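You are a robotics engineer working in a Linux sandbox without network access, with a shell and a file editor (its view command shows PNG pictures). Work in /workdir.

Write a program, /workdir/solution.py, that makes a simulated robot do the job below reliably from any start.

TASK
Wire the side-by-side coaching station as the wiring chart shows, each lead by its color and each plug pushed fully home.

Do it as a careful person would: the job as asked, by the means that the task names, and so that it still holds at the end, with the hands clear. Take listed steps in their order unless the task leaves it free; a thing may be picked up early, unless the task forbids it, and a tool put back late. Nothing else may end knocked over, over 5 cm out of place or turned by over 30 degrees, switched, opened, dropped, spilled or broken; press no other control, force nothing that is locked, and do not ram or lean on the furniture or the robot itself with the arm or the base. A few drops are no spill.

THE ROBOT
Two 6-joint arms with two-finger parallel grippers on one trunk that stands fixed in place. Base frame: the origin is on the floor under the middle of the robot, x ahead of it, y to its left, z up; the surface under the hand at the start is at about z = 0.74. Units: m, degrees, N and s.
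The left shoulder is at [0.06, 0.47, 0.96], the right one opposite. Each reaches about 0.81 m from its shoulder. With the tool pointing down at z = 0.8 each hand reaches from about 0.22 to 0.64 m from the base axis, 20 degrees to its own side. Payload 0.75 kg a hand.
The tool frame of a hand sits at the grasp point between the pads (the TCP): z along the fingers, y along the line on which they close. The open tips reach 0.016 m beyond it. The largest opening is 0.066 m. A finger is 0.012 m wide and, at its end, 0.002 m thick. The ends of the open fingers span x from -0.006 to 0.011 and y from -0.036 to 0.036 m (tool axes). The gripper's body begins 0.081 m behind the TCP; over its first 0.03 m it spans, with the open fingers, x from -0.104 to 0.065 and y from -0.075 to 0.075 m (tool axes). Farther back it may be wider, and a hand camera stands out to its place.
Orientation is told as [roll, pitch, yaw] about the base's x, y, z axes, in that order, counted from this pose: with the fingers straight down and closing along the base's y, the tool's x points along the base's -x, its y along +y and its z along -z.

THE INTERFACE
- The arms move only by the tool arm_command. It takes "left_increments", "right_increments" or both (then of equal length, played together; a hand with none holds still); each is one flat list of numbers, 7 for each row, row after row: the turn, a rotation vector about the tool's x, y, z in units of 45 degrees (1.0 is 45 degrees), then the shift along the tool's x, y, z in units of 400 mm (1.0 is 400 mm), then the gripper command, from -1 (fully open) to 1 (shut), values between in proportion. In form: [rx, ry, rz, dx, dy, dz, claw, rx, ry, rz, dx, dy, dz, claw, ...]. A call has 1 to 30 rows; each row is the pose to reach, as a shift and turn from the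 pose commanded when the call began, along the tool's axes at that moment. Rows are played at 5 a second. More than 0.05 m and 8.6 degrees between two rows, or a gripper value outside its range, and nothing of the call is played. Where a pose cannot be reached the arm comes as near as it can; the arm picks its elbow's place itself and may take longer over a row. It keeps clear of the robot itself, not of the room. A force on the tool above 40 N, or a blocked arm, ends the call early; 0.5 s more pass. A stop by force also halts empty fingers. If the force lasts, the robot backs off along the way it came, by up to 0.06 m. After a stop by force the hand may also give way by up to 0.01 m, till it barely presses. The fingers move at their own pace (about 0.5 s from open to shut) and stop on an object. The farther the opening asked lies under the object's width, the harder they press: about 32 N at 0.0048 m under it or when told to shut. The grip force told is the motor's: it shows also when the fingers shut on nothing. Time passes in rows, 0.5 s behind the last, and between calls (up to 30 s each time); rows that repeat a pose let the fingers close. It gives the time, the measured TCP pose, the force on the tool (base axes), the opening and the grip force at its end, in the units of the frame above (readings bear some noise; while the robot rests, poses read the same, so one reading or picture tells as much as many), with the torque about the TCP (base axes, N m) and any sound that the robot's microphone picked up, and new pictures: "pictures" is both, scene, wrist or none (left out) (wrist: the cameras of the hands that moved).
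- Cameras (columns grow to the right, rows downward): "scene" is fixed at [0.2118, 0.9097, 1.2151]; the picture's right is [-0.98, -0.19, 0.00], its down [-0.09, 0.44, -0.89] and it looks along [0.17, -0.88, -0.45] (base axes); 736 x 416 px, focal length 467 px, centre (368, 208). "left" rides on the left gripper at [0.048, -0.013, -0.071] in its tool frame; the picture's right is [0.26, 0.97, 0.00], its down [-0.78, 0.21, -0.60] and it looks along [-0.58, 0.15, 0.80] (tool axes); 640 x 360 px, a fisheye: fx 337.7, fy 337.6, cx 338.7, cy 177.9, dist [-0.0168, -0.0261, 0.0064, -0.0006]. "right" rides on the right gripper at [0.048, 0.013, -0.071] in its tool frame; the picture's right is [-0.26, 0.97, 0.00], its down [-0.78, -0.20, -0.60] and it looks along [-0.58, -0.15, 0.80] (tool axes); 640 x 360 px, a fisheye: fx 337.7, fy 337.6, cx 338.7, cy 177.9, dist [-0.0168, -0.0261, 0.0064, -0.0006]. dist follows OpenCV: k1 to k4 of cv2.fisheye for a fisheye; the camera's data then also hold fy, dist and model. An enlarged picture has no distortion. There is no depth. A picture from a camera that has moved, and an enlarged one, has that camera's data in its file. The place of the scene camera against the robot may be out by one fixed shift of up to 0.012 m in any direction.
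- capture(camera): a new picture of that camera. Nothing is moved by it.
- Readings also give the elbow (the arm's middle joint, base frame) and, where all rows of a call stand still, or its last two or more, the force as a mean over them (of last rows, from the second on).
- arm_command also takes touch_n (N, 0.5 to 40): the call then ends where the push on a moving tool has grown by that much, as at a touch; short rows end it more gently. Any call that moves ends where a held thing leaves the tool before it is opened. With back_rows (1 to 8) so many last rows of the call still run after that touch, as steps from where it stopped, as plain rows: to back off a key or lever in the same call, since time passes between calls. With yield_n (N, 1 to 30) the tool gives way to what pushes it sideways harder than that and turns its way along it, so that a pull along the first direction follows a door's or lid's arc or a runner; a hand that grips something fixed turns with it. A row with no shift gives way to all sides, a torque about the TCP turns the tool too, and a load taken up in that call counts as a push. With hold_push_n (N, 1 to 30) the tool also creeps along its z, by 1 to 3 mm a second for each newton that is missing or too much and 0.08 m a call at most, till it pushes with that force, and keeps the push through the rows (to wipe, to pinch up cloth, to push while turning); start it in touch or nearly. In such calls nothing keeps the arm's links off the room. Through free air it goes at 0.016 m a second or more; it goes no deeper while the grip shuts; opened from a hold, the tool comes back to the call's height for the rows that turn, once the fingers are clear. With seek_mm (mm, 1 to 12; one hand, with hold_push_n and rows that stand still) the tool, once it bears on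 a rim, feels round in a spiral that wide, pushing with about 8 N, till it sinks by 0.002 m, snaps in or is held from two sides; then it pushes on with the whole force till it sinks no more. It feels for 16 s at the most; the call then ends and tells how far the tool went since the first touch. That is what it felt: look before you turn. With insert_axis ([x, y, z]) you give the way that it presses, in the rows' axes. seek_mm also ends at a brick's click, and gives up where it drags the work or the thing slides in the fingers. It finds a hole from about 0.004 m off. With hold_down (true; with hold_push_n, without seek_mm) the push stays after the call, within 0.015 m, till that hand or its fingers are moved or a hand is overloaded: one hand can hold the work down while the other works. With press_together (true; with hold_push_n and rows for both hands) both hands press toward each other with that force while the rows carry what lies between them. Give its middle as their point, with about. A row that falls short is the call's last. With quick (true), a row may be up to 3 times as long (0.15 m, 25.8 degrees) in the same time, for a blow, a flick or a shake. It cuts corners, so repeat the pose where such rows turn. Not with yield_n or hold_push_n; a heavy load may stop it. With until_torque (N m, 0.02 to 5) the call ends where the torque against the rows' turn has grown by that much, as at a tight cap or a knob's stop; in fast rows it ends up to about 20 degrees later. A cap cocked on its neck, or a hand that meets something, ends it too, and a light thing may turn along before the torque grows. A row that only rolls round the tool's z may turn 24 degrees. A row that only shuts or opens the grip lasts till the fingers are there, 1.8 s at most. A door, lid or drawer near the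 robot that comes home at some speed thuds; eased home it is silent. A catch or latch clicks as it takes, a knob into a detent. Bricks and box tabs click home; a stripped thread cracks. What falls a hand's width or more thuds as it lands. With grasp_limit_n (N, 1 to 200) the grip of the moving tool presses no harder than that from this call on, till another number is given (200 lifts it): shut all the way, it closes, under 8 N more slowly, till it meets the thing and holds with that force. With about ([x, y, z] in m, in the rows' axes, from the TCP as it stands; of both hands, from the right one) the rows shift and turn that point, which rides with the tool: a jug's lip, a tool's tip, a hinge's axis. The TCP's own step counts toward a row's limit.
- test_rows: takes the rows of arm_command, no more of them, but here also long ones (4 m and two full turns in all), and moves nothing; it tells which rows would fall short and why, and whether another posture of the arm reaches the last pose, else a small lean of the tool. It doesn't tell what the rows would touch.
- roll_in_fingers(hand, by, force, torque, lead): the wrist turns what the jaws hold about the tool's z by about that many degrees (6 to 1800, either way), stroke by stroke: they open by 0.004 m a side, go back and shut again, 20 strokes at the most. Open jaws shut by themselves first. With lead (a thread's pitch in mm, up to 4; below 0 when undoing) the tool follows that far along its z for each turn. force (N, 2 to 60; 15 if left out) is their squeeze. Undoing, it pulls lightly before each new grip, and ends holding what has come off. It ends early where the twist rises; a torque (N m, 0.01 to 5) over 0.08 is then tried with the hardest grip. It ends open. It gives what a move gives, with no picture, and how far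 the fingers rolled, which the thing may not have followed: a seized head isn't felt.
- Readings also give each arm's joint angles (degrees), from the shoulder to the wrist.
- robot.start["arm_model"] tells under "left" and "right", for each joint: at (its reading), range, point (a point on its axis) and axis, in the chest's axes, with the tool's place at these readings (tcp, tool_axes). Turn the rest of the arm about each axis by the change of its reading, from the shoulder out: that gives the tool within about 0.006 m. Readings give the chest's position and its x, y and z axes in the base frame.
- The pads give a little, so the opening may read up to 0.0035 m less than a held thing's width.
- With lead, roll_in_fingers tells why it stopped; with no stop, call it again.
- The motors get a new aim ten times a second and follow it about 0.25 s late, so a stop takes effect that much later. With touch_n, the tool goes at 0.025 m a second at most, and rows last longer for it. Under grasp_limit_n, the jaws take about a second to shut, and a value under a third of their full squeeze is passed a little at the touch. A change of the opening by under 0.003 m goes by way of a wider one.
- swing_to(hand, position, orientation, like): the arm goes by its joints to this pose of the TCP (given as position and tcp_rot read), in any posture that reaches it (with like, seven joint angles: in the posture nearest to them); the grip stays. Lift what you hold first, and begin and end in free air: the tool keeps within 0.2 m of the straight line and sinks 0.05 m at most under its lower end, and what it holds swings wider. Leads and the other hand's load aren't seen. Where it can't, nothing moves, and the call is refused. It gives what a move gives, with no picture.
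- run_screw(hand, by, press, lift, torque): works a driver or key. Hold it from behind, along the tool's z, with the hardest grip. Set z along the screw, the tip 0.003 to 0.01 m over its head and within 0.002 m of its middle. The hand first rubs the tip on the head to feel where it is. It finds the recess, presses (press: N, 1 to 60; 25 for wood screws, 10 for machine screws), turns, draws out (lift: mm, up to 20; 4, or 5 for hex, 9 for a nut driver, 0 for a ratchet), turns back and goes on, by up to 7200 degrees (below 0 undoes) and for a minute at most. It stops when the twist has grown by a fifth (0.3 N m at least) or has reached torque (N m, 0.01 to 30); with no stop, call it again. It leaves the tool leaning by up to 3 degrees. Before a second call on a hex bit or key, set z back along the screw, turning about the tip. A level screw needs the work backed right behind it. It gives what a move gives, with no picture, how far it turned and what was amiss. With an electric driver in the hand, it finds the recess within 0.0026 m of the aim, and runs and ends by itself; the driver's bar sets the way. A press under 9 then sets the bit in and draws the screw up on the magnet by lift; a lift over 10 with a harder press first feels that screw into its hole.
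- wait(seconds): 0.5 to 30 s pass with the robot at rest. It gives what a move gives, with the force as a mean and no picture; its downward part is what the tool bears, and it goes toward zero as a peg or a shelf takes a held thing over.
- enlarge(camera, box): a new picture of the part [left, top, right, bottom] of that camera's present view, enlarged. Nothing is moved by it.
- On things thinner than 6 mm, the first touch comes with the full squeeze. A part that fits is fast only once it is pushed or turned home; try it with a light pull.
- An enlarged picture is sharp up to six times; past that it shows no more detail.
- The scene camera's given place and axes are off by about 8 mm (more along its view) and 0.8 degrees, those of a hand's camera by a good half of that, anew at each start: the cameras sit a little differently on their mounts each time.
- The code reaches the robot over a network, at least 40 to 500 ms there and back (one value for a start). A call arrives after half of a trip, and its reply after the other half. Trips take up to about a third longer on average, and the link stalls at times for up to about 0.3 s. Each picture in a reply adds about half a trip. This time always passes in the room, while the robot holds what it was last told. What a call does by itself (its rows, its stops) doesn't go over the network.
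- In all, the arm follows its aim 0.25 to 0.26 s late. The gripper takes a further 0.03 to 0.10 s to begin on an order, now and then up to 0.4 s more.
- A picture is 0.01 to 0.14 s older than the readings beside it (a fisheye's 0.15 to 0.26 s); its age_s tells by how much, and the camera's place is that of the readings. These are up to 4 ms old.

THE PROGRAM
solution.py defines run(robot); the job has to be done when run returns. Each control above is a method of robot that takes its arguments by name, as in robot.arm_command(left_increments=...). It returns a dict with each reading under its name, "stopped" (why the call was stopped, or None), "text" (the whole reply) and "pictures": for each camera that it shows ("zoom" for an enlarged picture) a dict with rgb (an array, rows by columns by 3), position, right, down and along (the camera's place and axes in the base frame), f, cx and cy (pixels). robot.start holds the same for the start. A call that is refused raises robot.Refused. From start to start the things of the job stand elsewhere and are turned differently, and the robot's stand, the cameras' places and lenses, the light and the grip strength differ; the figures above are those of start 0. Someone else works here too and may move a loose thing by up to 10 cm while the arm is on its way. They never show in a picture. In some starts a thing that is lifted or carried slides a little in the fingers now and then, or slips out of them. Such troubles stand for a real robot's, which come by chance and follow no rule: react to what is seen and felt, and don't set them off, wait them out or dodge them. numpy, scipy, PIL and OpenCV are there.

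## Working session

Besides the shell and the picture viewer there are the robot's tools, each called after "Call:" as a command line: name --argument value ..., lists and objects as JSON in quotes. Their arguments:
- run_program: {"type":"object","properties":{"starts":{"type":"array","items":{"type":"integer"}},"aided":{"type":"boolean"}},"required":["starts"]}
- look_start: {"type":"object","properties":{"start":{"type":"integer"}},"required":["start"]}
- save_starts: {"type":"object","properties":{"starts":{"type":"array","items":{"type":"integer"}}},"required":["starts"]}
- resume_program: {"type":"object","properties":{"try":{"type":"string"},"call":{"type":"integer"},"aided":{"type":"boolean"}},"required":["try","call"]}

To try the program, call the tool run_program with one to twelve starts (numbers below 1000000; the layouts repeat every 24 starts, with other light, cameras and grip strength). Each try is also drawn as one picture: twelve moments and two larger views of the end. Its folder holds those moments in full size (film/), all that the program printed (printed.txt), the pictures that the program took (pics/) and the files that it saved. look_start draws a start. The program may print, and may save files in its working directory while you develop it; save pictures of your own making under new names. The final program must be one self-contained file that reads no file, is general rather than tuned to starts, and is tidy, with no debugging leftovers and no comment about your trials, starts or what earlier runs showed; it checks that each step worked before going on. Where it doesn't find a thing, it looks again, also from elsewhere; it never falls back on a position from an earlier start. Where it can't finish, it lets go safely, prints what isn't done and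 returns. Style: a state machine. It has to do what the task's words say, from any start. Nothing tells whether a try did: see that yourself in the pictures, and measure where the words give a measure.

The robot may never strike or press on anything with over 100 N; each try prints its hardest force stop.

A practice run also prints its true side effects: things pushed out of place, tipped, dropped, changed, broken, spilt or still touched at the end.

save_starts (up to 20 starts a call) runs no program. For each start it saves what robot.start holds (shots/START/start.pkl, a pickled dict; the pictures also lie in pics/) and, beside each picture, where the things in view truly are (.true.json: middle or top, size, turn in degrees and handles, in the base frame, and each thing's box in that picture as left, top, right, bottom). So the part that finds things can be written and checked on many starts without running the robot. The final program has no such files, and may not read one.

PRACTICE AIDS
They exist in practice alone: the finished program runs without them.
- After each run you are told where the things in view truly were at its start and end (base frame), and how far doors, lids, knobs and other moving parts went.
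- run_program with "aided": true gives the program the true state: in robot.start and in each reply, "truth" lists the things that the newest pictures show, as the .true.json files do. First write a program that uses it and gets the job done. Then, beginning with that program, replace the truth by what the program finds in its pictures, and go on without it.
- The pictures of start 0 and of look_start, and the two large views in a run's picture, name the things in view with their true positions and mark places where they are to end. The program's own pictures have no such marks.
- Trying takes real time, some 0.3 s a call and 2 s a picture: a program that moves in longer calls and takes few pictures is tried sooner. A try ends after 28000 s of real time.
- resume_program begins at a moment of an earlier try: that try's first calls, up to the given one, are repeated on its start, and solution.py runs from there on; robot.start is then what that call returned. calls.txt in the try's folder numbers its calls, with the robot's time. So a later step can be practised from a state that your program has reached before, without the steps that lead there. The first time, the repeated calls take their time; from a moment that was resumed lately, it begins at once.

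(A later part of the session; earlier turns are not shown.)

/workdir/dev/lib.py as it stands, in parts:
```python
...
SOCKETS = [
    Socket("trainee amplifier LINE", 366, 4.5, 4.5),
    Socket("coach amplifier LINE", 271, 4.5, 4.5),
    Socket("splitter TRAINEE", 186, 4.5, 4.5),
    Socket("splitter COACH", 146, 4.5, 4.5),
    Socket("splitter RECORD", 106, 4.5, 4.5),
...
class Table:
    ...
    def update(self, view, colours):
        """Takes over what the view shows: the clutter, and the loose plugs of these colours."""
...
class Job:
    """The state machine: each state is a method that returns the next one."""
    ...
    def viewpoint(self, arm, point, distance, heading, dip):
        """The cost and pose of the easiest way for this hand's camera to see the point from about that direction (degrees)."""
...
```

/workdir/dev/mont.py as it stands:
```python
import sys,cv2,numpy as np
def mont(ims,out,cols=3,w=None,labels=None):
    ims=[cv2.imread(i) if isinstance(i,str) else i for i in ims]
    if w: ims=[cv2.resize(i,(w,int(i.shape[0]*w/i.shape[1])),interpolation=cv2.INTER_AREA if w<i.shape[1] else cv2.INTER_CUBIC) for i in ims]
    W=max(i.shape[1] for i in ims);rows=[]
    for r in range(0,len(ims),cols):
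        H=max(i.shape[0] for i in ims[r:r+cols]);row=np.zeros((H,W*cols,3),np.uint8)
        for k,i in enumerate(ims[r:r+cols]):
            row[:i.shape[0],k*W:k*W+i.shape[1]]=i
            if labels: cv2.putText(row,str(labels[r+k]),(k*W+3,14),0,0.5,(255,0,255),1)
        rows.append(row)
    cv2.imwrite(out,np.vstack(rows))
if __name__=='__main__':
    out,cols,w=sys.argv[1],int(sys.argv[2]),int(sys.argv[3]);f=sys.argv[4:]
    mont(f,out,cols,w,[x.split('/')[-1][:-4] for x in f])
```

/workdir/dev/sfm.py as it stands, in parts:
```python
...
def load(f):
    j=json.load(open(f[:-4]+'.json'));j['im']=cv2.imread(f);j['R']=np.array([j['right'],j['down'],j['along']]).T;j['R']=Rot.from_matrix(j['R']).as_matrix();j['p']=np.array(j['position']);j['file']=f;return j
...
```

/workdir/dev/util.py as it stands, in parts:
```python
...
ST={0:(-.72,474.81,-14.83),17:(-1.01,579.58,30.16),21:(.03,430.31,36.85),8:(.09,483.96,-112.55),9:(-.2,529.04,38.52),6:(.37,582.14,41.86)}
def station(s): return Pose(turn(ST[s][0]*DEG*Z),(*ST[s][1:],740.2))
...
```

```bash
cd /workdir; ls; ls src dev; wc -l src/*; cat dev/build.sh; cat dev/t11.py
```

```text
dev
pics
runs
shots
solution.py
src
start0
v
dev:
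W.pkl
an1.py
an2.py
an3.py
b.py
base0.py
build.sh
c.py
cal.pkl
cal2.pkl
cand.py
cand0.pkl
cand1.pkl
d14.pkl
det.pkl
det.py
ds.py
e1.py
e2.py
e3.py
e4.py
e5.py
e6.py
e7.py
e8.py
ed.py
exp1.py
exp2.py
exp3.py
exp4.py
feat.pkl
feat.py
final.py
fing.py
fing2.py
fm.py
fx.txt
h1.py
h10.py
h11.py
h2.py
h3.py
h4.py
h5.py
h6.py
h7.py
h8.py
h9.py
hv.py
ih.pkl
ih.py
ih2.py
ins.py
kin0.py
lg.sh
lib.py
lib_v2.py
lint.py
m1.py
m2.py
mk.py
mkres.py
mont.py
nm.py
ortho.py
ortho2.py
ortho3.py
p1.py
p2.py
p3.py
p4.py
pdim.py
pit.py
plugs.pkl
prof.py
pu.pkl
pu.py
pu2.py
pu3.py
pu4.py
res34.sh
scene.py
sfm.py
sfm0.pkl
sfm17.pkl
sfmb0.pkl
sfmb17.pkl
sfmc0.pkl
show.py
src_v2
src_v3
src_v4
src_v5
src_v6
stat.py
stations.pkl
stop.py
survey.py
t1.py
t10.py
t11.py
t12.py
t2.py
t3.py
t4.py
t5.py
t6.py
t7.py
t8.py
t9.py
tipstat.py
tipstat2.py
util.py
vw.sh
z.py

src:
00_head.py
05_dev.py
10_models.py
20_view.py
30_station.py
35_chart.py
40_plugs.py
50_kin.py
60_arm.py
70_plan.py
80_job.py
    91 src/00_head.py
    47 src/05_dev.py
   121 src/10_models.py
   280 src/20_view.py
    88 src/30_station.py
    43 src/35_chart.py
   266 src/40_plugs.py
   121 src/50_kin.py
   243 src/60_arm.py
   344 src/70_plan.py
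   514 src/80_job.py
  2158 total
#!/bin/bash
# build.sh -> solution.py with logs ; build.sh final -> stripped
cd /workdir; cat src/[0-9]*.py > dev/lib.py
sed '/^#DEV{/,/^#DEV}/d; /#DEV$/d' dev/lib.py > dev/final.py
if [ "$1" = final ]; then cp dev/final.py solution.py; else cp dev/lib.py solution.py; fi
from util import *
import os
class R: pass
ST.update({4:(0,581,88),3:(0,535,80),15:(0,533,-12),22:(0,535,-25)})
lib.note=lambda *a:print('   ',*[np.round(x,1) if isinstance(x,(float,np.ndarray)) else x for x in a]) if a[0] in('order','grasp') else 0
for s in (0,3,4,17,21,22):
    r=R();r.start=pickle.load(open(f'/workdir/shots/{s}/start.pkl','rb'));lib.find_station=lambda p:station(s);J=Job(r);t=J.table
    J.wiring={k:c for k,c in zip(SOCKETS,'green yellow green yellow red black black blue red white white blue'.split())}
    for n in range(13,18):
        v=loadview(f'011_start{s}',n);v.built=v.cover(DEVICES,2.0);t.update(v,SHAPES)
    print('start',s)
    for k in range(6):
        t0=time.time();J.choose();nx=J.choose_grasp();print('  ',J.colour,nx.__name__,J.socket and J.socket.name,round(time.time()-t0,1))
        if J.grasp:
            g=J.grasp;a=J.arm=g.arm;a.q=a.posture(g.hover);a.gap=12;J.held=replace(g.plug,pose=g.pose(7).inv@g.axis)
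            if not J.find_home():
                t0=time.time();p=t.resting_place(J.arms,a,J.held,J.socket,0);print('      rest',p and ((p@J.held.pose).p,(p@J.held.pose).heading/DEG),round(time.time()-t0,1))
            elif abs(J.home.heading)>.01: print('      slant',J.home.heading/DEG)
        for k in J.vacant(J.colour): t.seated[k]=J.colour
```

```bash
cd /workdir; cat src/80_job*
```

```text
# ---------------------------------------------------------------- the job

PATIENCE = 16  # setbacks with one lead before it is given up
MOST_STEPS = 900
MOST_INTERRUPTIONS = 20
MOST_PRESSES = 8  # tries at bringing home a plug that stands out of its socket
# For the left arm: where along the devices it looks, its camera's heading and dip in degrees, and its distance.
CALIBRATION_VIEWS = ((250, 0, 55, 340), (150, -30, 50, 320), (50, -55, 42, 300), (320, 35, 62, 280),
                     (200, -10, 70, 300), (300, -20, 45, 340), (100, -40, 60, 360), (220, 20, 50, 380))


class Job:
    """The state machine: each state is a method that returns the next one."""

    def __init__(self, robot):
        self.robot, self.table = robot, Table()
        station = find_station(robot.start["pictures"]["scene"])
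        self.arms = [Arm(robot, name, station) for name in ("left", "right")]
        self.arm = self.arms[1]  # the arm that is over the table; the other is parked
        self.wiring = {}  # socket: colour
        self.confirmed = set()  # sockets whose plug was seen home since a lead was last moved
        self.snapped = set()  # sockets whose plug was heard to snap in
        self.tipped = set()  # colours of the leads whose plug was last laid down to tip over
        self.setbacks, self.stalls, self.presses = Counter(), Counter(), Counter()
        self.last_seen = {colour: [] for colour in SHAPES}  # colour: where its loose plugs were when the lead was last moved, the one taken first
        self.colour = self.socket = self.grasp = self.stuck = self.tow = self.home = None
        self.held = None  # what is in the fingers, with its pose in the tool's axes
        self.misses, self.tipping = 0, 1

    def run(self):
        state, interruptions = self.calibrate, 0
        for _ in range(MOST_STEPS):
            note("==", state.__name__, self.colour, self.socket and self.socket.name, self.setbacks[self.colour])  #DEV
            if _state["t"] > DEV_LIMIT or state.__name__ == DEV_STOP: break  #DEV
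            try:
                state = state()
            except (Interrupted, self.robot.Refused, ValueError, IndexError, cv2.error) as reason:
                self.setback(f"a step was cut short ({reason})")
                state, interruptions = self.recover, interruptions + 1
            except Exception: import traceback; note("!! BUG", traceback.format_exc().replace("\n", " | ")[-700:]); state, interruptions = self.recover, interruptions + 5  #DEV
            if state is None or interruptions > MOST_INTERRUPTIONS:
                break
        self.finish()

    def finish(self):
        """Lets go, takes the hand clear and tells what is not done."""
        for step, due in ((self.put_back, self.holding), (self.let_go, self.arm.opening == 0), (self.arm.park, True)):
            try:
                if due:
                    step()
            except (Interrupted, self.robot.Refused) as reason:
                print("A last move was interrupted:", reason)
        missing = [f"{colour} lead into {socket.name}" for socket, colour in self.wiring.items() if socket not in self.confirmed]
        if missing or not self.wiring:
            print("Not done, or not seen done:", ", ".join(missing) or "all leads; the chart was not read")
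        else:
            print("All plugs are home.")

    def use(self, arm):
        if arm is not self.arm:
            self.arm.park()
        self.arm = arm
        return arm

    def viewpoint(self, arm, point, distance, heading, dip):
        """The cost and pose of the easiest way for this hand's camera to see the point from about that direction (degrees)."""
        options = []
        for swing, nod in product((0, -25, 25, -50, 50, -80, 80, 180), (0, -12, 12, -25, -32)):
            pose = arm.viewing(point, (heading + swing) * DEG, (dip + nod) * DEG, distance * (1.5 if nod < -30 else 1))
            change = min(abs(swing), 220 - abs(swing)) / 50 + abs(nod) / 20 + 2 * (nod < -30) + 1.5 * (arm is not self.arm)
            options.append((arm.strain(pose) + change + 20 - self.table.clearance(pose, OPEN), pose))
        return min(options, key=lambda option: option[0])

    def face(self, point, distance, heading, dip, arms=None):
        """Takes a hand to where its camera sees the point from about that direction."""
        options = [(*self.viewpoint(arm, point, distance, heading, dip), arm) for arm in arms or self.arms]
        _, pose, arm = min(options, key=lambda option: option[0])
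        self.use(arm).opening = OPEN
        arm.fly(pose)
        return arm

    def setback(self, reason, weight=1.0):
        self.setbacks[self.colour] += weight
        return note("!!", reason)  #DEV
        print(f"{self.colour} lead: {reason}" if self.colour else reason)

    def vacant(self, colour):
        return [socket for socket, wired in self.wiring.items() if wired == colour and socket not in self.table.seated]

    # States that look round

    def calibrate(self):
        """Calibrates each arm against the devices."""
        for arm in self.arms:
            learnt, finger_views = 0, []
            for y, heading, dip, distance in CALIBRATION_VIEWS:
                focus = np.array([0, arm.side * y, SOCKET_HEIGHT])
                self.face(focus, distance, arm.side * heading, dip, [arm])
                mounted = arm.find_mount(finger_views)
                learnt += arm.learn_from(arm.look(focus, 170), focus)
                if learnt >= 4 and mounted:
                    break
        return self.read_chart

    def read_chart(self):
        """Reads from the chart which colour goes into which socket."""
        for y, heading, dip in ((0, 25, 30), (120, -25, 30), (-120, 10, 35), (60, 40, 25), (-60, -40, 25)):
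            guess = BEHIND_DEVICES.shifted(y * Y)
            arm = self.face(guess.p, 520, heading, dip)
            chart = find_chart(arm.look(guess.p, 360), guess, spread((3, 1, 5), (25, 80, 10)))
            if chart:
                view = arm.look(chart.p, 240)
                chart = find_chart(view, chart, spread(1, 5))
            if chart and (wiring := read_wiring(view, chart)):
                self.wiring = wiring
                note("wiring", list(wiring.values()))  #DEV
                return self.survey
        return None

    def survey(self):
        """Looks over the table for all plugs."""
        for y in (-290, -110, 70, 250, 430):
            self.scan(np.array([-115, y, 0]), 70, SHAPES)
        return self.choose

    def scan(self, point, heading, colours):
        view = self.face(point, 300, -np.copysign(heading, point[1]), 72).look(point, 175)
        self.arm.learn_from(view, np.array([0, np.clip(point[1], -360, 360), SOCKET_HEIGHT]))
        return view, self.table.update(view, colours)

    def search(self):
        """Looks for the lead's loose plugs, each time where they are likeliest to be."""
        hints = self.last_seen[self.colour] + [plug.middle for plug in self.table.plugs(self.colour)]
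        search = Search(self.colour, hints, [socket.centre for socket in self.vacant(self.colour)])
        for count in range(9):
            heading = (70, 70, 20, 110)[(count + int(self.setbacks[self.colour])) % 4]
            search.take_in(*self.scan(search.likeliest, heading, [self.colour] if count else SHAPES))
            if self.table.all_found(self.colour):
                break
        return self.choose_grasp

    # States that take a plug

    def choose(self):
        """Picks the lead to go on with: a begun one, or one that lies near the devices and on top of the others."""
        table = self.table

        def turn_of(colour):
            plugs, ends = table.plugs(colour), [socket.y for socket, wired in self.wiring.items() if wired == colour]
            others = [plug for other in SHAPES if other != colour for plug in table.plugs(other)]
            burying = sum(table.buries(socket, others) for socket in self.vacant(colour))
            beneath = any(plug.under & set(leads) for plug in plugs) or any(colour in other.over for other in others)
            covered = sum(table.in_the_way(plug)[0] for plug in plugs) + 2.3 * beneath
            distance = -max((plug.middle[0] for plug in plugs), default=-150)
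            begun = (colour == self.colour) + (table.unplugged(colour) == 1)
            return self.setbacks[colour] // 4, distance + 0.2 * np.ptp(ends) + 150 * (burying + covered - begun)

        leads = [colour for colour in SHAPES if table.unplugged(colour) and self.setbacks[colour] < PATIENCE]
        if not leads:
            return self.inspect
        note("order", *[f"{c}:{turn_of(c)[1]:.0f}" for c in leads])  #DEV
        self.colour, self.tow = min(leads, key=turn_of), None
        table.whim = min(self.setbacks[self.colour] / 2, 2)
        return self.choose_grasp if table.all_found(self.colour) else self.search

    def choose_grasp(self):
        """Picks the plug, its socket and the grasp.

        The plug nearer the devices goes first, as the stiff cable would drag it against them otherwise,
        and into the socket that leaves the cable uncrossed.
        """
        table, options = self.table, []
        plugs, sockets = table.plugs(self.colour), self.vacant(self.colour)
        if self.colour in self.tipped and not table.all_found(self.colour) and plugs and abs(plugs[0].roll) > 45 * DEG:
            self.tipped.discard(self.colour)  # the lead's other end hangs and keeps this one twisted, so it is fetched first
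            plugs = []
        for plug in plugs:
            others = [other for other in plugs if other is not plug]
            dragging = sum(ramp(other.middle[0], -170, -110) * ramp(other.middle[0] - plug.middle[0], 5, 25) for other in others)
            hindrance, failures = table.in_the_way(plug)[0], table.failures(plug)
            trouble = 12 * dragging - 4 * table.trust(plug)
            options.append((trouble + 11, plug, None, None))
            for socket in sockets:
                direct = table.direct_grasp(self.arms, plug, socket)
                grasp = direct or table.any_grasp(self.arms, plug)
                crossed = sum(plug.footprint.inv(other.middle)[1] for other in others) * sum(end.y - socket.y for end in sockets) < -1
                if grasp:
                    cost = min(grasp.cost, 4) + 3 * (direct is None) + 4 * crossed + 4 * table.buries(socket, others)
                    options.append((trouble + cost + 8 * hindrance + 5.5 * (failures % 3), plug, grasp, socket))
        _, self.stuck, self.grasp, self.socket = min(options, key=lambda option: option[0], default=(None,) * 4)
        if self.grasp: note("grasp", self.grasp.arm.name, self.grasp.plug.middle, self.grasp.plug.pose.heading / DEG, "lean", self.grasp.lean / DEG, "roll", self.grasp.roll / DEG, self.grasp.backward, _)  #DEV
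        return self.approach if self.grasp else self.choose_cord

    def choose_cord(self):
        """For a plug that is out of sight or cannot be gripped, picks a piece of its cable to draw it out by."""
        self.setback("a plug cannot be gripped where it lies" if self.stuck else "a plug is out of sight", 0.5)
        options = self.tows_from_loose(self.stuck) if self.stuck else []
        ends = [Plug(self.colour, Pose(p=anchor)) for anchor in self.table.anchors(self.colour)]
        ends += [] if self.stuck else self.table.plugs(self.colour)
        if ends and not options:
            options = self.tows_from_other_end(ends[0])
        if not options:
            return self.choose
        _, self.grasp, self.tow = min(options, key=lambda option: option[0])
        note("cord", self.grasp.arm.name, self.grasp.plug.middle, self.grasp.plug.pose.heading / DEG, "lean", self.grasp.lean / DEG, "roll", self.grasp.roll / DEG, self.grasp.backward, self.tow)  #DEV
        return self.approach

    def look_behind(self, plug, distance):
        """Looks at the cable this far behind a plug: the view, and the lead's loose plugs in it."""
        point = plug.footprint(-distance * X)
        heading = -np.copysign(70, point[1]) + 40 * self.table.whim * self.table.random.uniform(-1, 1)
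        view = self.face(point, 300, heading, 75).look(point, 190)
        return view, self.table.update(view, [plug.colour])

    def tows_from_loose(self, plug):
        view, found = self.look_behind(plug, 60)
        self.table.failed.append(plug)
        self.table.forget(plug)
        plug = next((other for other in found if other.is_at(plug, 12)), plug)
        return self.table.tows(self.arms, follow_cord(view, plug), plug.colour, Tow(plug.middle, 25))

    def tows_from_other_end(self, plug):
        path = follow_cord(self.look_behind(plug, 130)[0], plug)
        path = path[np.cumprod(path[:, 0] > -265) > 0][::-1]
        return self.table.tows(self.arms, path, plug.colour, Tow(path[0], CORD_LENGTH + 25 - 5 * len(path)))

    def approach(self):
        """Hovers over the plug, sees just how it lies and makes sure that the grasp suits that."""
        table, grasp, arm = self.table, self.grasp, self.use(self.grasp.arm)
        arm.opening, expected = 44, grasp.plug
        arm.fly(grasp.hover)
        view = arm.look(expected.middle, 60)
        plug = table.close_look(view, expected)
        mark([view], *(("cord", plug.pose @ Pose(p=(-13, 0, 0))) if self.tow else (self.colour, plug.pose))); truth_note("hover", arm, plug.pose, self.colour); note("close", plug.score)  #DEV
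        if plug.score < (0.27 if self.tow else 0.42):
            table.failed.append(expected)
            self.setback("it is not where it was seen", 0.25)
            return self.choose
        grasp.plug, grasp.along, grasp.covered = plug, table.in_the_way(plug)[1], crossed_by_cable(view, plug)
        grasp.room = TIGHT_ROOM if table.beside(plug, grasp.along, 13) > 0.06 or table.failures(plug) % 2 else JAW_ROOM
        note("hindrance", *table.in_the_way(plug), "pitch", plug.pitch / DEG, "roll", plug.roll / DEG, "covered", grasp.covered, "room", grasp.room)  #DEV
        unmoved = np.all(abs(expected.footprint.step_to(plug.footprint)) < spread(15, 12))
        if unmoved and abs(wrap(2 * (plug.roll - expected.roll))) < 30 * DEG and abs(plug.pitch - expected.pitch) < 12 * DEG:
            if table.grasp_cost(grasp) < np.inf and arm.can_reach(grasp.pose(JAW_ROOM, 1)):
                return self.take
            table.failed.append(plug)
        self.setback("it does not lie as it seemed to", 0.25)
        return self.choose

    def take(self):
        """Lowers the fingertips to the table either side of the plug and grips it."""
        grasp, arm, plug, table = self.grasp, self.arm, self.grasp.plug, self.table
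        arm.opening = grasp.width + grasp.room
        for height in (24, 19, 15):
            arm.go(grasp.pose(grasp.room, height), pace=0.4)
            if abs(arm.pose.step_to(grasp.pose(grasp.room, height))[4]) < grasp.room / 6:
                break
        self.confirmed.clear()
        self.last_seen[self.colour] = [plug.middle] + [other.middle for other in table.plugs(self.colour) if other is not plug]
        table.loose = [other for other in table.loose if other.colour != self.colour]
        room = 3 if grasp.roll else TIGHT_ROOM  # a rolled hand gets deep enough only with its fingers close together
        above, goal = grasp.pose(grasp.room, 2.5 if grasp.roll else 5), grasp.pose(room)
        arm.go(above, pace=0.2, free=False)
        if arm.pose.p[2] > above.p[2] + 3.5 and arm.force[2] > 10:
            table.failed.append(plug)
            self.setback("a finger came down on something")
            return self.let_go
        arm.opening = grasp.width + room
        if grasp.roll:
            arm.grip(arm.opening)
        for height in (0, -1.5, -3):
            arm.go(goal.shifted(height * Z), pace=0.2, free=False)
            if arm.pose.p[2] < goal.p[2] + 1.2 or arm.force[2] > 9:
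                break
        aloft = max(arm.pose.p[2] - goal.p[2], 0)
        arm.grip(0)
        self.held, self.misses = replace(plug, pose=goal.shifted(aloft * Z).inv @ grasp.axis), 0
        truth_note("gripped", arm, arm.pose @ self.held.pose, self.colour); note("aloft", aloft, arm.gap)  #DEV
        if (self.holding or self.tow) and arm.thickness < plug.shape.width + 2.5:  # a cable may be caught above the shut tips
            return self.lift
        table.failed.append(plug)
        self.setback("something else is between the fingers" if self.holding else "the fingers shut on nothing")
        return self.let_go

    @property
    def holding(self):
        return self.held is not None and self.arm.thickness > 0.6 * self.held.shape.height

    def lift(self):
        """Draws the plug out from under a cable that crosses it, lifts it and sees how it sits in the fingers."""
        arm, grasp, held = self.arm, self.grasp, self.held
        if self.tow:
            arm.go(arm.pose.shifted(20 * Z), pace=0.3)
            self.table.failed.append(grasp.plug)
            return self.haul if self.tow.end[0] < -232 else self.put_down
        back = -40 * grasp.covered * grasp.plug.footprint.R[:, 0]
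        if self.table.clearance(arm.pose.shifted(back), 20) < 2 or arm.strain(grasp.hover.shifted(back)) == np.inf:
            back = 0 * back
        arm.go(arm.pose.shifted(4 * Z), arm.pose.shifted(back + 12 * Z), grasp.hover.shifted(back), pace=0.3)
        if not self.holding:
            self.table.failed.append(grasp.plug)
            self.setback("the plug slipped out")
            return self.let_go
        if abs(arm.thickness - held.shape.width) > 0.8:
            self.setback("the plug is not held by its sides")
            return self.put_down
        if not grasp.backward:
            view = arm.look_at_held(arm.pose(held.middle), 45)
            seen = held_plug(view, replace(held, pose=arm.pose @ held.pose), 0.04)
            mark([view], self.colour, seen.pose); note("lifted", seen.score, held.pose.step_to(arm.pose.inv @ seen.pose) / spread(1, 1)); truth_note("lifted", arm, seen.pose, self.colour)  #DEV
            if seen.score > 0.25:
                held.pose = arm.pose.inv @ seen.pose
        return self.carry if self.find_home() else self.put_down

    def haul(self):
        """Raises the cable toward the devices, to draw its plug in from the table's edge or up over it."""
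        pose = self.table.hauling_place(self.arm, self.held, self.tow)
        if pose:
            self.arm.go(pose, pace=0.35)
            self.tow = replace(self.tow, end=self.tow.landing(pose(self.held.middle)), least=-10)
            note("hauled", pose.p, self.tow)  #DEV
        return self.put_down

    def find_home(self):
        """Works out the held plug's pose in its socket. Tells whether the hand can bring it there as it holds it."""
        tool = self.held.pose.inv
        strain, self.home = entry(self.arm, self.socket, tool)
        return strain < np.inf and self.table.clearance(self.home @ tool, 24) > 0.5 and (self.home @ tool)(np.vstack(HAND))[:, 2].min() > 8

    # States that plug it in

    def carry(self):
        """Takes the plug to just in front of its socket."""
        self.arm.fly(self.home.shifted(-31 * X) @ self.held.pose.inv, height=65, pace=0.7)
        return self.align

    def align(self):
        """Sees the plug and the socket together, and brings the tip up to the hole with all joints going forward."""
        arm, socket, held = self.arm, self.socket, self.held
        if not self.holding:
            self.setback("the plug slipped out")
            return self.let_go
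        view = arm.look_at_held(socket.centre - 20 * X, 60)
        finger = view.hidden
        view.hidden = view.built | view.cover([part.at(arm.pose @ held.pose) for part in held.parts], 2.5)
        arm.learn_from(view, socket.centre)
        view.hidden, view.maps, tool = finger, {}, view.pose @ arm.mount.inv
        seen = held_plug(view, replace(held, pose=tool @ held.pose), 0.04 if self.misses else 0.1)
        mark([view], self.colour, seen.pose); note("in hand", seen.score, held.pose.step_to(tool.inv @ seen.pose) / spread(1, 1)); truth_note("align", arm, seen.pose, self.colour)  #DEV
        if seen.score > 0.25:
            held.pose = tool.inv @ seen.pose
        if self.misses > (2 if seen.score > 0.36 else 0) or not self.find_home():
            self.setback("the plug does not go in as it is held")
            return self.put_down
        touch = arm.pose @ tool.inv @ self.home @ Pose(p=first_touch(arm, socket, held.shape)) @ held.pose.inv
        for tolerance in (0.9, 1.1, 1.3, 1.5):
            for back in (11.5, 7, 2.5):
                arm.go(touch.shifted(-back * X), pace=0.3)
            if np.linalg.norm((arm.pose @ held.pose).p[1:] - (touch @ held.pose).p[1:]) < tolerance:
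                break
        truth_note("before", arm, Pose(p=socket.centre + first_touch(arm, socket, held.shape)) @ held.pose.inv @ touch.inv @ arm.pose @ held.pose, self.colour)  #DEV
        return self.insert

    def insert(self):
        """Pushes the plug in till it snaps home, or backs off if it does not get there."""
        arm, socket, seated = self.arm, self.socket, self.table.seated
        seated[socket] = self.colour
        self.snapped.discard(socket)
        for force, seek in ((19, 1.5 + self.stalls[socket] % 3), (24, 4)):
            if arm.push(force, seek):
                truth_note("pushed", arm, arm.pose @ self.held.pose, self.colour)  #DEV
                self.snapped.add(socket)
                del self.last_seen[self.colour][0]
                return self.let_go
            truth_note("pushed", arm, arm.pose @ self.held.pose, self.colour)  #DEV
            off = (arm.pose @ self.held.pose).p - socket.centre
            entered = -0.5 * self.held.shape.tip[0] < off[0] < 4 and np.linalg.norm(off[1:]) < 4
            if self.holding and not entered:
                mark([arm.look(self.socket.centre - 10 * X, 30)], self.colour, arm.pose @ self.held.pose)  #DEV
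                arm.go(self.home.shifted(-31 * X) @ self.held.pose.inv, pace=0.2, rest=1)
            if not self.holding:
                break
            if not entered:
                del seated[socket]
                self.misses += 1
                self.stalls[socket] += 1
                return self.align
        self.let_go()
        return self.check

    def put_down(self):
        """Lays down what is held where the plug can be taken better; one held by its flat faces is rolled to tip over."""
        arm, held = self.arm, self.held
        if self.tow:
            pose = self.table.towing_place(arm, held, self.tow)
        else:
            on_side = not held.shape.round and abs(arm.thickness - held.shape.height) < 1
            lay = self.grasp.plug.roll
            if on_side:
                self.tipped.add(self.colour)
                self.tipping = -np.sign(lay) if 20 * DEG < abs(lay) < 80 * DEG else -self.tipping
            pose = self.table.resting_place(self.arms, arm, held, self.socket, on_side * self.tipping * 54 * DEG)
        self.setbacks[self.colour] += 0.4
        if pose is None:
            return self.put_back
        self.last_seen[self.colour][0] = self.tow.landing(pose.p) if self.tow else pose.p
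        arm.fly(pose.shifted(15 * Z), height=25 if self.tow else 45, pace=0.6)
        arm.go(pose, pace=0.2, free=False)
        return self.let_go

    def put_back(self):
        """Lays what is held back where it was taken."""
        self.table.failed.append(self.grasp.plug)
        self.held = None
        self.arm.fly(self.grasp.pose(JAW_ROOM, 20), height=45, pace=0.4)
        self.arm.go(self.grasp.pose(JAW_ROOM, 4), pace=0.2, free=False)
        return self.let_go

    def let_go(self):
        """Opens the fingers a little and takes them clear: a rolled hand sideways first, any other straight up."""
        arm = self.arm
        arm.grip(np.clip(arm.gap + 10, 18, 32))
        self.held, back = None, -arm.pose.R[:, 2]
        if abs(arm.pose.R[2, 1]) > 0.6:
            arm.shift(25 * back * (1, 1, 0.2), 45 * back + 30 * Z)
        else:
            arm.shift(18 * Z + 4 * back, 30 * back + (90 if self.tow else 30) * Z)
        return self.choose

    def recover(self):
        """After an interrupted move: lays back what is still held, or else lets go and lifts the hand."""
        if self.holding:
            return self.put_back
        self.let_go()
        return self.choose if self.wiring else self.calibrate

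    # States that check the work

    def inspect(self):
        """Has each plug checked that has not been seen home since a lead was last moved."""
        due = [socket for socket in self.table.seated if socket not in self.confirmed and self.presses[socket] < MOST_PRESSES]
        self.socket = max(due, key=lambda socket: self.arm.side * socket.y, default=None)
        return self.check if due else None

    def look_along(self, socket, heading, dip):
        """Looks at a socket from an arm's own side: the view, and the seated plugs' sockets in the middle of it."""
        sights = {arm: (socket.centre - 10 * X - 40 * arm.side * Y, 220, -arm.side * heading, dip) for arm in self.arms}
        arm = min(sights, key=lambda arm: self.viewpoint(arm, *sights[arm])[0])
        point = sights[arm][0]
        view = self.face(*sights[arm], [arm]).look(point, 95)
        arm.learn_from(view, socket.centre)
        return view, [other for other in self.table.seated if abs(other.y - point[1]) < 65]

    def check(self):
        """Looks along the devices' front at how deep the plug sits in its socket, and at its neighbours."""
        socket, seated = self.socket, self.table.seated
        view, sockets = self.look_along(socket, 80, 68)
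        seen = {other: seated_plug(view, other, seated[other]) for other in sockets}
        for other, plug in seen.items():
            tried = other in self.snapped or self.presses[other]
            if tried and plug.score > 0.35 and plug.pose.p[0] > -1.1 - 0.3 * min(self.presses[other], 2):
                self.confirmed.add(other)
        if socket in self.confirmed or self.presses[socket] >= MOST_PRESSES:
            return self.choose
        self.colour, plug = seated[socket], seen[socket]
        if plug.score < 0.2:
            plug = seated_plug(self.look_along(socket, 55, 55)[0], socket, self.colour)
        if plug.score >= 0.2:
            self.setback("the plug is not fully home")
            self.grasp = Grasp(self.arm, plug, 0, 0)
            return self.pull_out if self.presses[socket] % 3 == 2 and plug.pose.p[0] < -1.7 else self.press
        del seated[socket]
        self.last_seen[self.colour], self.presses[socket] = [socket.centre - 50 * X], 0
        self.setback("the plug is not in its socket")
        return self.choose

    def grip_in_socket(self, along):
        """Grips the plug that stands out of its socket at this place along it, and returns the plug as it is held."""
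        plug = self.grasp.plug
        self.presses[self.socket] += 1
        grips = [(arm, Pose(p=plug.pose.p) @ grip_pose(lean, 6, along), lean) for arm, lean in product(self.arms, LEANS)]
        arm, pose, lean = min(grips, key=lambda grip: grip[0].strain(grip[1].shifted(10 * X)) + abs(grip[2] - 26 * DEG))
        self.use(arm).opening = plug.across + JAW_ROOM
        arm.fly(pose.shifted((-12, 0, 35)))
        for offset in ((-8, 0, 18), (-4, 0, 1), (0, 0, 0)):
            arm.go(pose.shifted(offset), pace=0.3)
        arm.grip(0)
        return replace(plug, pose=grip_pose(lean, 6, along).inv)

    def press(self):
        """Pushes home a plug that stands out of its socket, gripping it first behind its body and next time at it."""
        self.grip_in_socket(GRIP_AT - 2 if self.presses[self.socket] % 3 else -BODY_LENGTH - 8)
        self.arm.push(24, 4)
        self.let_go()
        return self.check

    def pull_out(self):
        """Pulls out a plug that will not go home, and stretches its lead to undo any loop that is pinched under it."""
        socket, held = self.socket, self.grip_in_socket(GRIP_AT)
        below = Pose(p=(-80, socket.y, held.shape.height / 2))
        self.held, self.tow, self.misses = held, None, 0
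        self.grasp = Grasp(self.arm, replace(held, pose=below), LEANS[1], 0)
        self.last_seen[self.colour].insert(0, below.p)
        self.confirmed.clear()
        del self.table.seated[socket]
        self.arm.go(self.arm.pose.shifted(-30 * X), pace=0.15, rest=1, free=False)
        if pose := self.table.stretching_place(self.arm, held, socket):
            self.arm.go(pose, pace=0.4)
        return self.carry if self.find_home() else self.put_down


def run(robot):
    Job(robot).run()
    flush()  #DEV
```

```bash
cd /workdir/dev; cat > t13.py <<'E'
from util import *
class R: pass
ST.update({4:(0,581,88),3:(0,535,80),15:(0,533,-12),22:(0,535,-25)})
lib.note=lambda *a:0
for s in (0,3,4,17,22):
    r=R();r.start=pickle.load(open(f'/workdir/shots/{s}/start.pkl','rb'));lib.find_station=lambda p:station(s);J=Job(r);t=J.table
    out=[];t0=time.time()
    for so in SOCKETS:
        for h,d in ((80,68),(55,55)):
            out.append([round(J.viewpoint(a,so.centre-10*X-40*a.side*Y,220,-a.side*h,d)[0],1) for a in J.arms])
    print(s,[min(o) for o in out],round(time.time()-t0,1))
    out=[]
    for x in (-300,-200,-100,0):
        for y in (-500,-300,0,300,500):
            out.append(min(round(J.viewpoint(a,np.array([x,y,0.]),300,-np.copysign(70,y),72)[0],1) for a in J.arms))
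    print('   ',out)
E
timeout 500 python t13.py 2>&1 | sed 's/np.float64//g'; timeout 300 python t11.py 2>&1 | tail -30
```

```text
0 [(1.5), (1.5), (1.5), (1.5), (1.5), (1.4), (1.5), (0.9), (1.5), (0.6), (1.2), (0.4), (0.6), (0.0), (0.0), (0.0), (0.0), (0.0), (0.0), (0.0), (0.0), (0.0), (0.0), (0.0), (0.0), (0.0)] 13.9
    [(0.2), (0.2), (0.0), (1.6), (1.7), (0.0), (0.0), (0.5), (1.5), (1.5), (0.0), (0.0), (0.8), (1.5), (1.5), (0.0), (0.0), (2.1), (1.5), (1.5)]
3 [(1.5), (1.5), (1.5), (1.5), (1.5), (1.5), (1.5), (1.5), (1.5), (1.5), (1.6), (1.3), (1.8), (0.6), (1.3), (0.2), (0.6), (0.0), (0.1), (0.0), (0.0), (0.0), (0.0), (0.0), (0.0), (0.0)] 14.1
    [(0.1), (0.0), (0.8), (1.6), (1.5), (0.0), (0.0), (1.5), (1.5), (1.5), (0.0), (0.0), (1.5), (1.5), (1.5), (0.0), (0.0), (2.1), (1.5), (1.5)]
4 [(1.5), (1.5), (1.5), (1.5), (1.5), (1.5), (1.6), (1.5), (2.0), (1.5), (2.2), (1.5), (2.6), (1.3), (1.8), (0.6), (1.1), (0.0), (0.8), (0.0), (0.2), (0.0), (0.0), (0.0), (0.0), (0.0)] 12.4
    [(0.0), (0.0), (1.3), (1.5), (1.5), (0.0), (0.0), (1.5), (1.5), (1.5), (0.0), (0.0), (1.5), (1.5), (1.5), (0.0), (0.1), (2.2), (1.5), (1.5)]
17 [(1.5), (1.5), (1.5), (1.5), (1.8), (1.5), (2.1), (1.5), (2.4), (1.5), (2.6), (1.3), (1.8), (0.6), (1.3), (0.2), (0.6), (0.0), (0.3), (0.0), (0.0), (0.0), (0.0), (0.0), (0.0), (0.0)] 13.6
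    [(0.0), (0.0), (0.8), (1.5), (1.5), (0.0), (0.0), (1.4), (1.5), (1.5), (0.0), (0.0), (2.0), (1.5), (1.5), (0.0), (0.0), (2.8), (1.5), (1.5)]
22 [(1.5), (1.5), (1.5), (1.5), (1.5), (1.4), (2.0), (1.4), (2.0), (0.8), (1.8), (0.6), (1.0), (0.0), (0.5), (0.0), (0.0), (0.0), (0.0), (0.0), (0.0), (0.0), (0.0), (0.0), (0.0), (0.0)] 10.8
    [(0.0), (0.0), (0.0), (1.5), (1.6), (0.0), (0.0), (0.8), (1.5), (1.5), (0.0), (0.0), (1.2), (1.5), (1.5), (0.0), (0.0), (2.2), (1.5), (1.5)]
    grasp right [-46.3  44.9   6. ] 105.6 lean 22.0 roll -22.0 False -0.9
   red approach recorder INPUT 2.0
    order green:258 black:194 white:207
    grasp right [-166.6   49.6    6.5] 126.1 lean 22.0 roll 0.0 False -2.4
   black approach console AUDIO 0.9
    order green:258 white:207
    grasp right [-176.8 -237.     5. ] 99.3 lean 22.0 roll 0.0 False -1.3
   white approach hub USB 0.6
    order green:258
    grasp left [-201.2  391.4    6. ] 112.1 lean 22.0 roll 12.0 False -0.3
   green approach splitter TRAINEE 0.5
start 22
    order green:331 yellow:123 red:128 black:350 blue:164 white:299
    grasp left [-42.9 358.8   6. ] 91.7 lean 22.0 roll -12.0 False 1.4
   yellow approach splitter COACH 1.6
    order green:96 red:128 black:350 blue:164 white:299
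    grasp left [-49.7 438.1   6. ] 90.1 lean 22.0 roll -12.0 False -1.6
   green approach splitter TRAINEE 1.5
    order red:128 black:350 blue:164 white:299
    grasp right [-27.1  93.6   6. ] 111.4 lean 16.0 roll -30.0 False 1.7
   red approach recorder INPUT 3.5
    order black:128 blue:164 white:299
    grasp right [-60.2 -31.2   6.5] 91.7 lean 22.0 roll -12.0 False 0.5
   black approach console AUDIO 2.0
    order blue:164 white:299
    grasp right [ -94.9 -222.5    6.5] 108.6 lean 16.0 roll 0.0 False -1.5
   blue approach hub VOICE 1.4
    order white:201
    grasp right [-221.  -165.9    5. ] 89.2 lean 22.0 roll 0.0 False -1.8
   white approach recorder USB 1.1
```

```bash
cd /workdir; dev/build.sh; cp -r src dev/src_v7; diff solution.py dev/lib.py && echo same
```

```text
same
```

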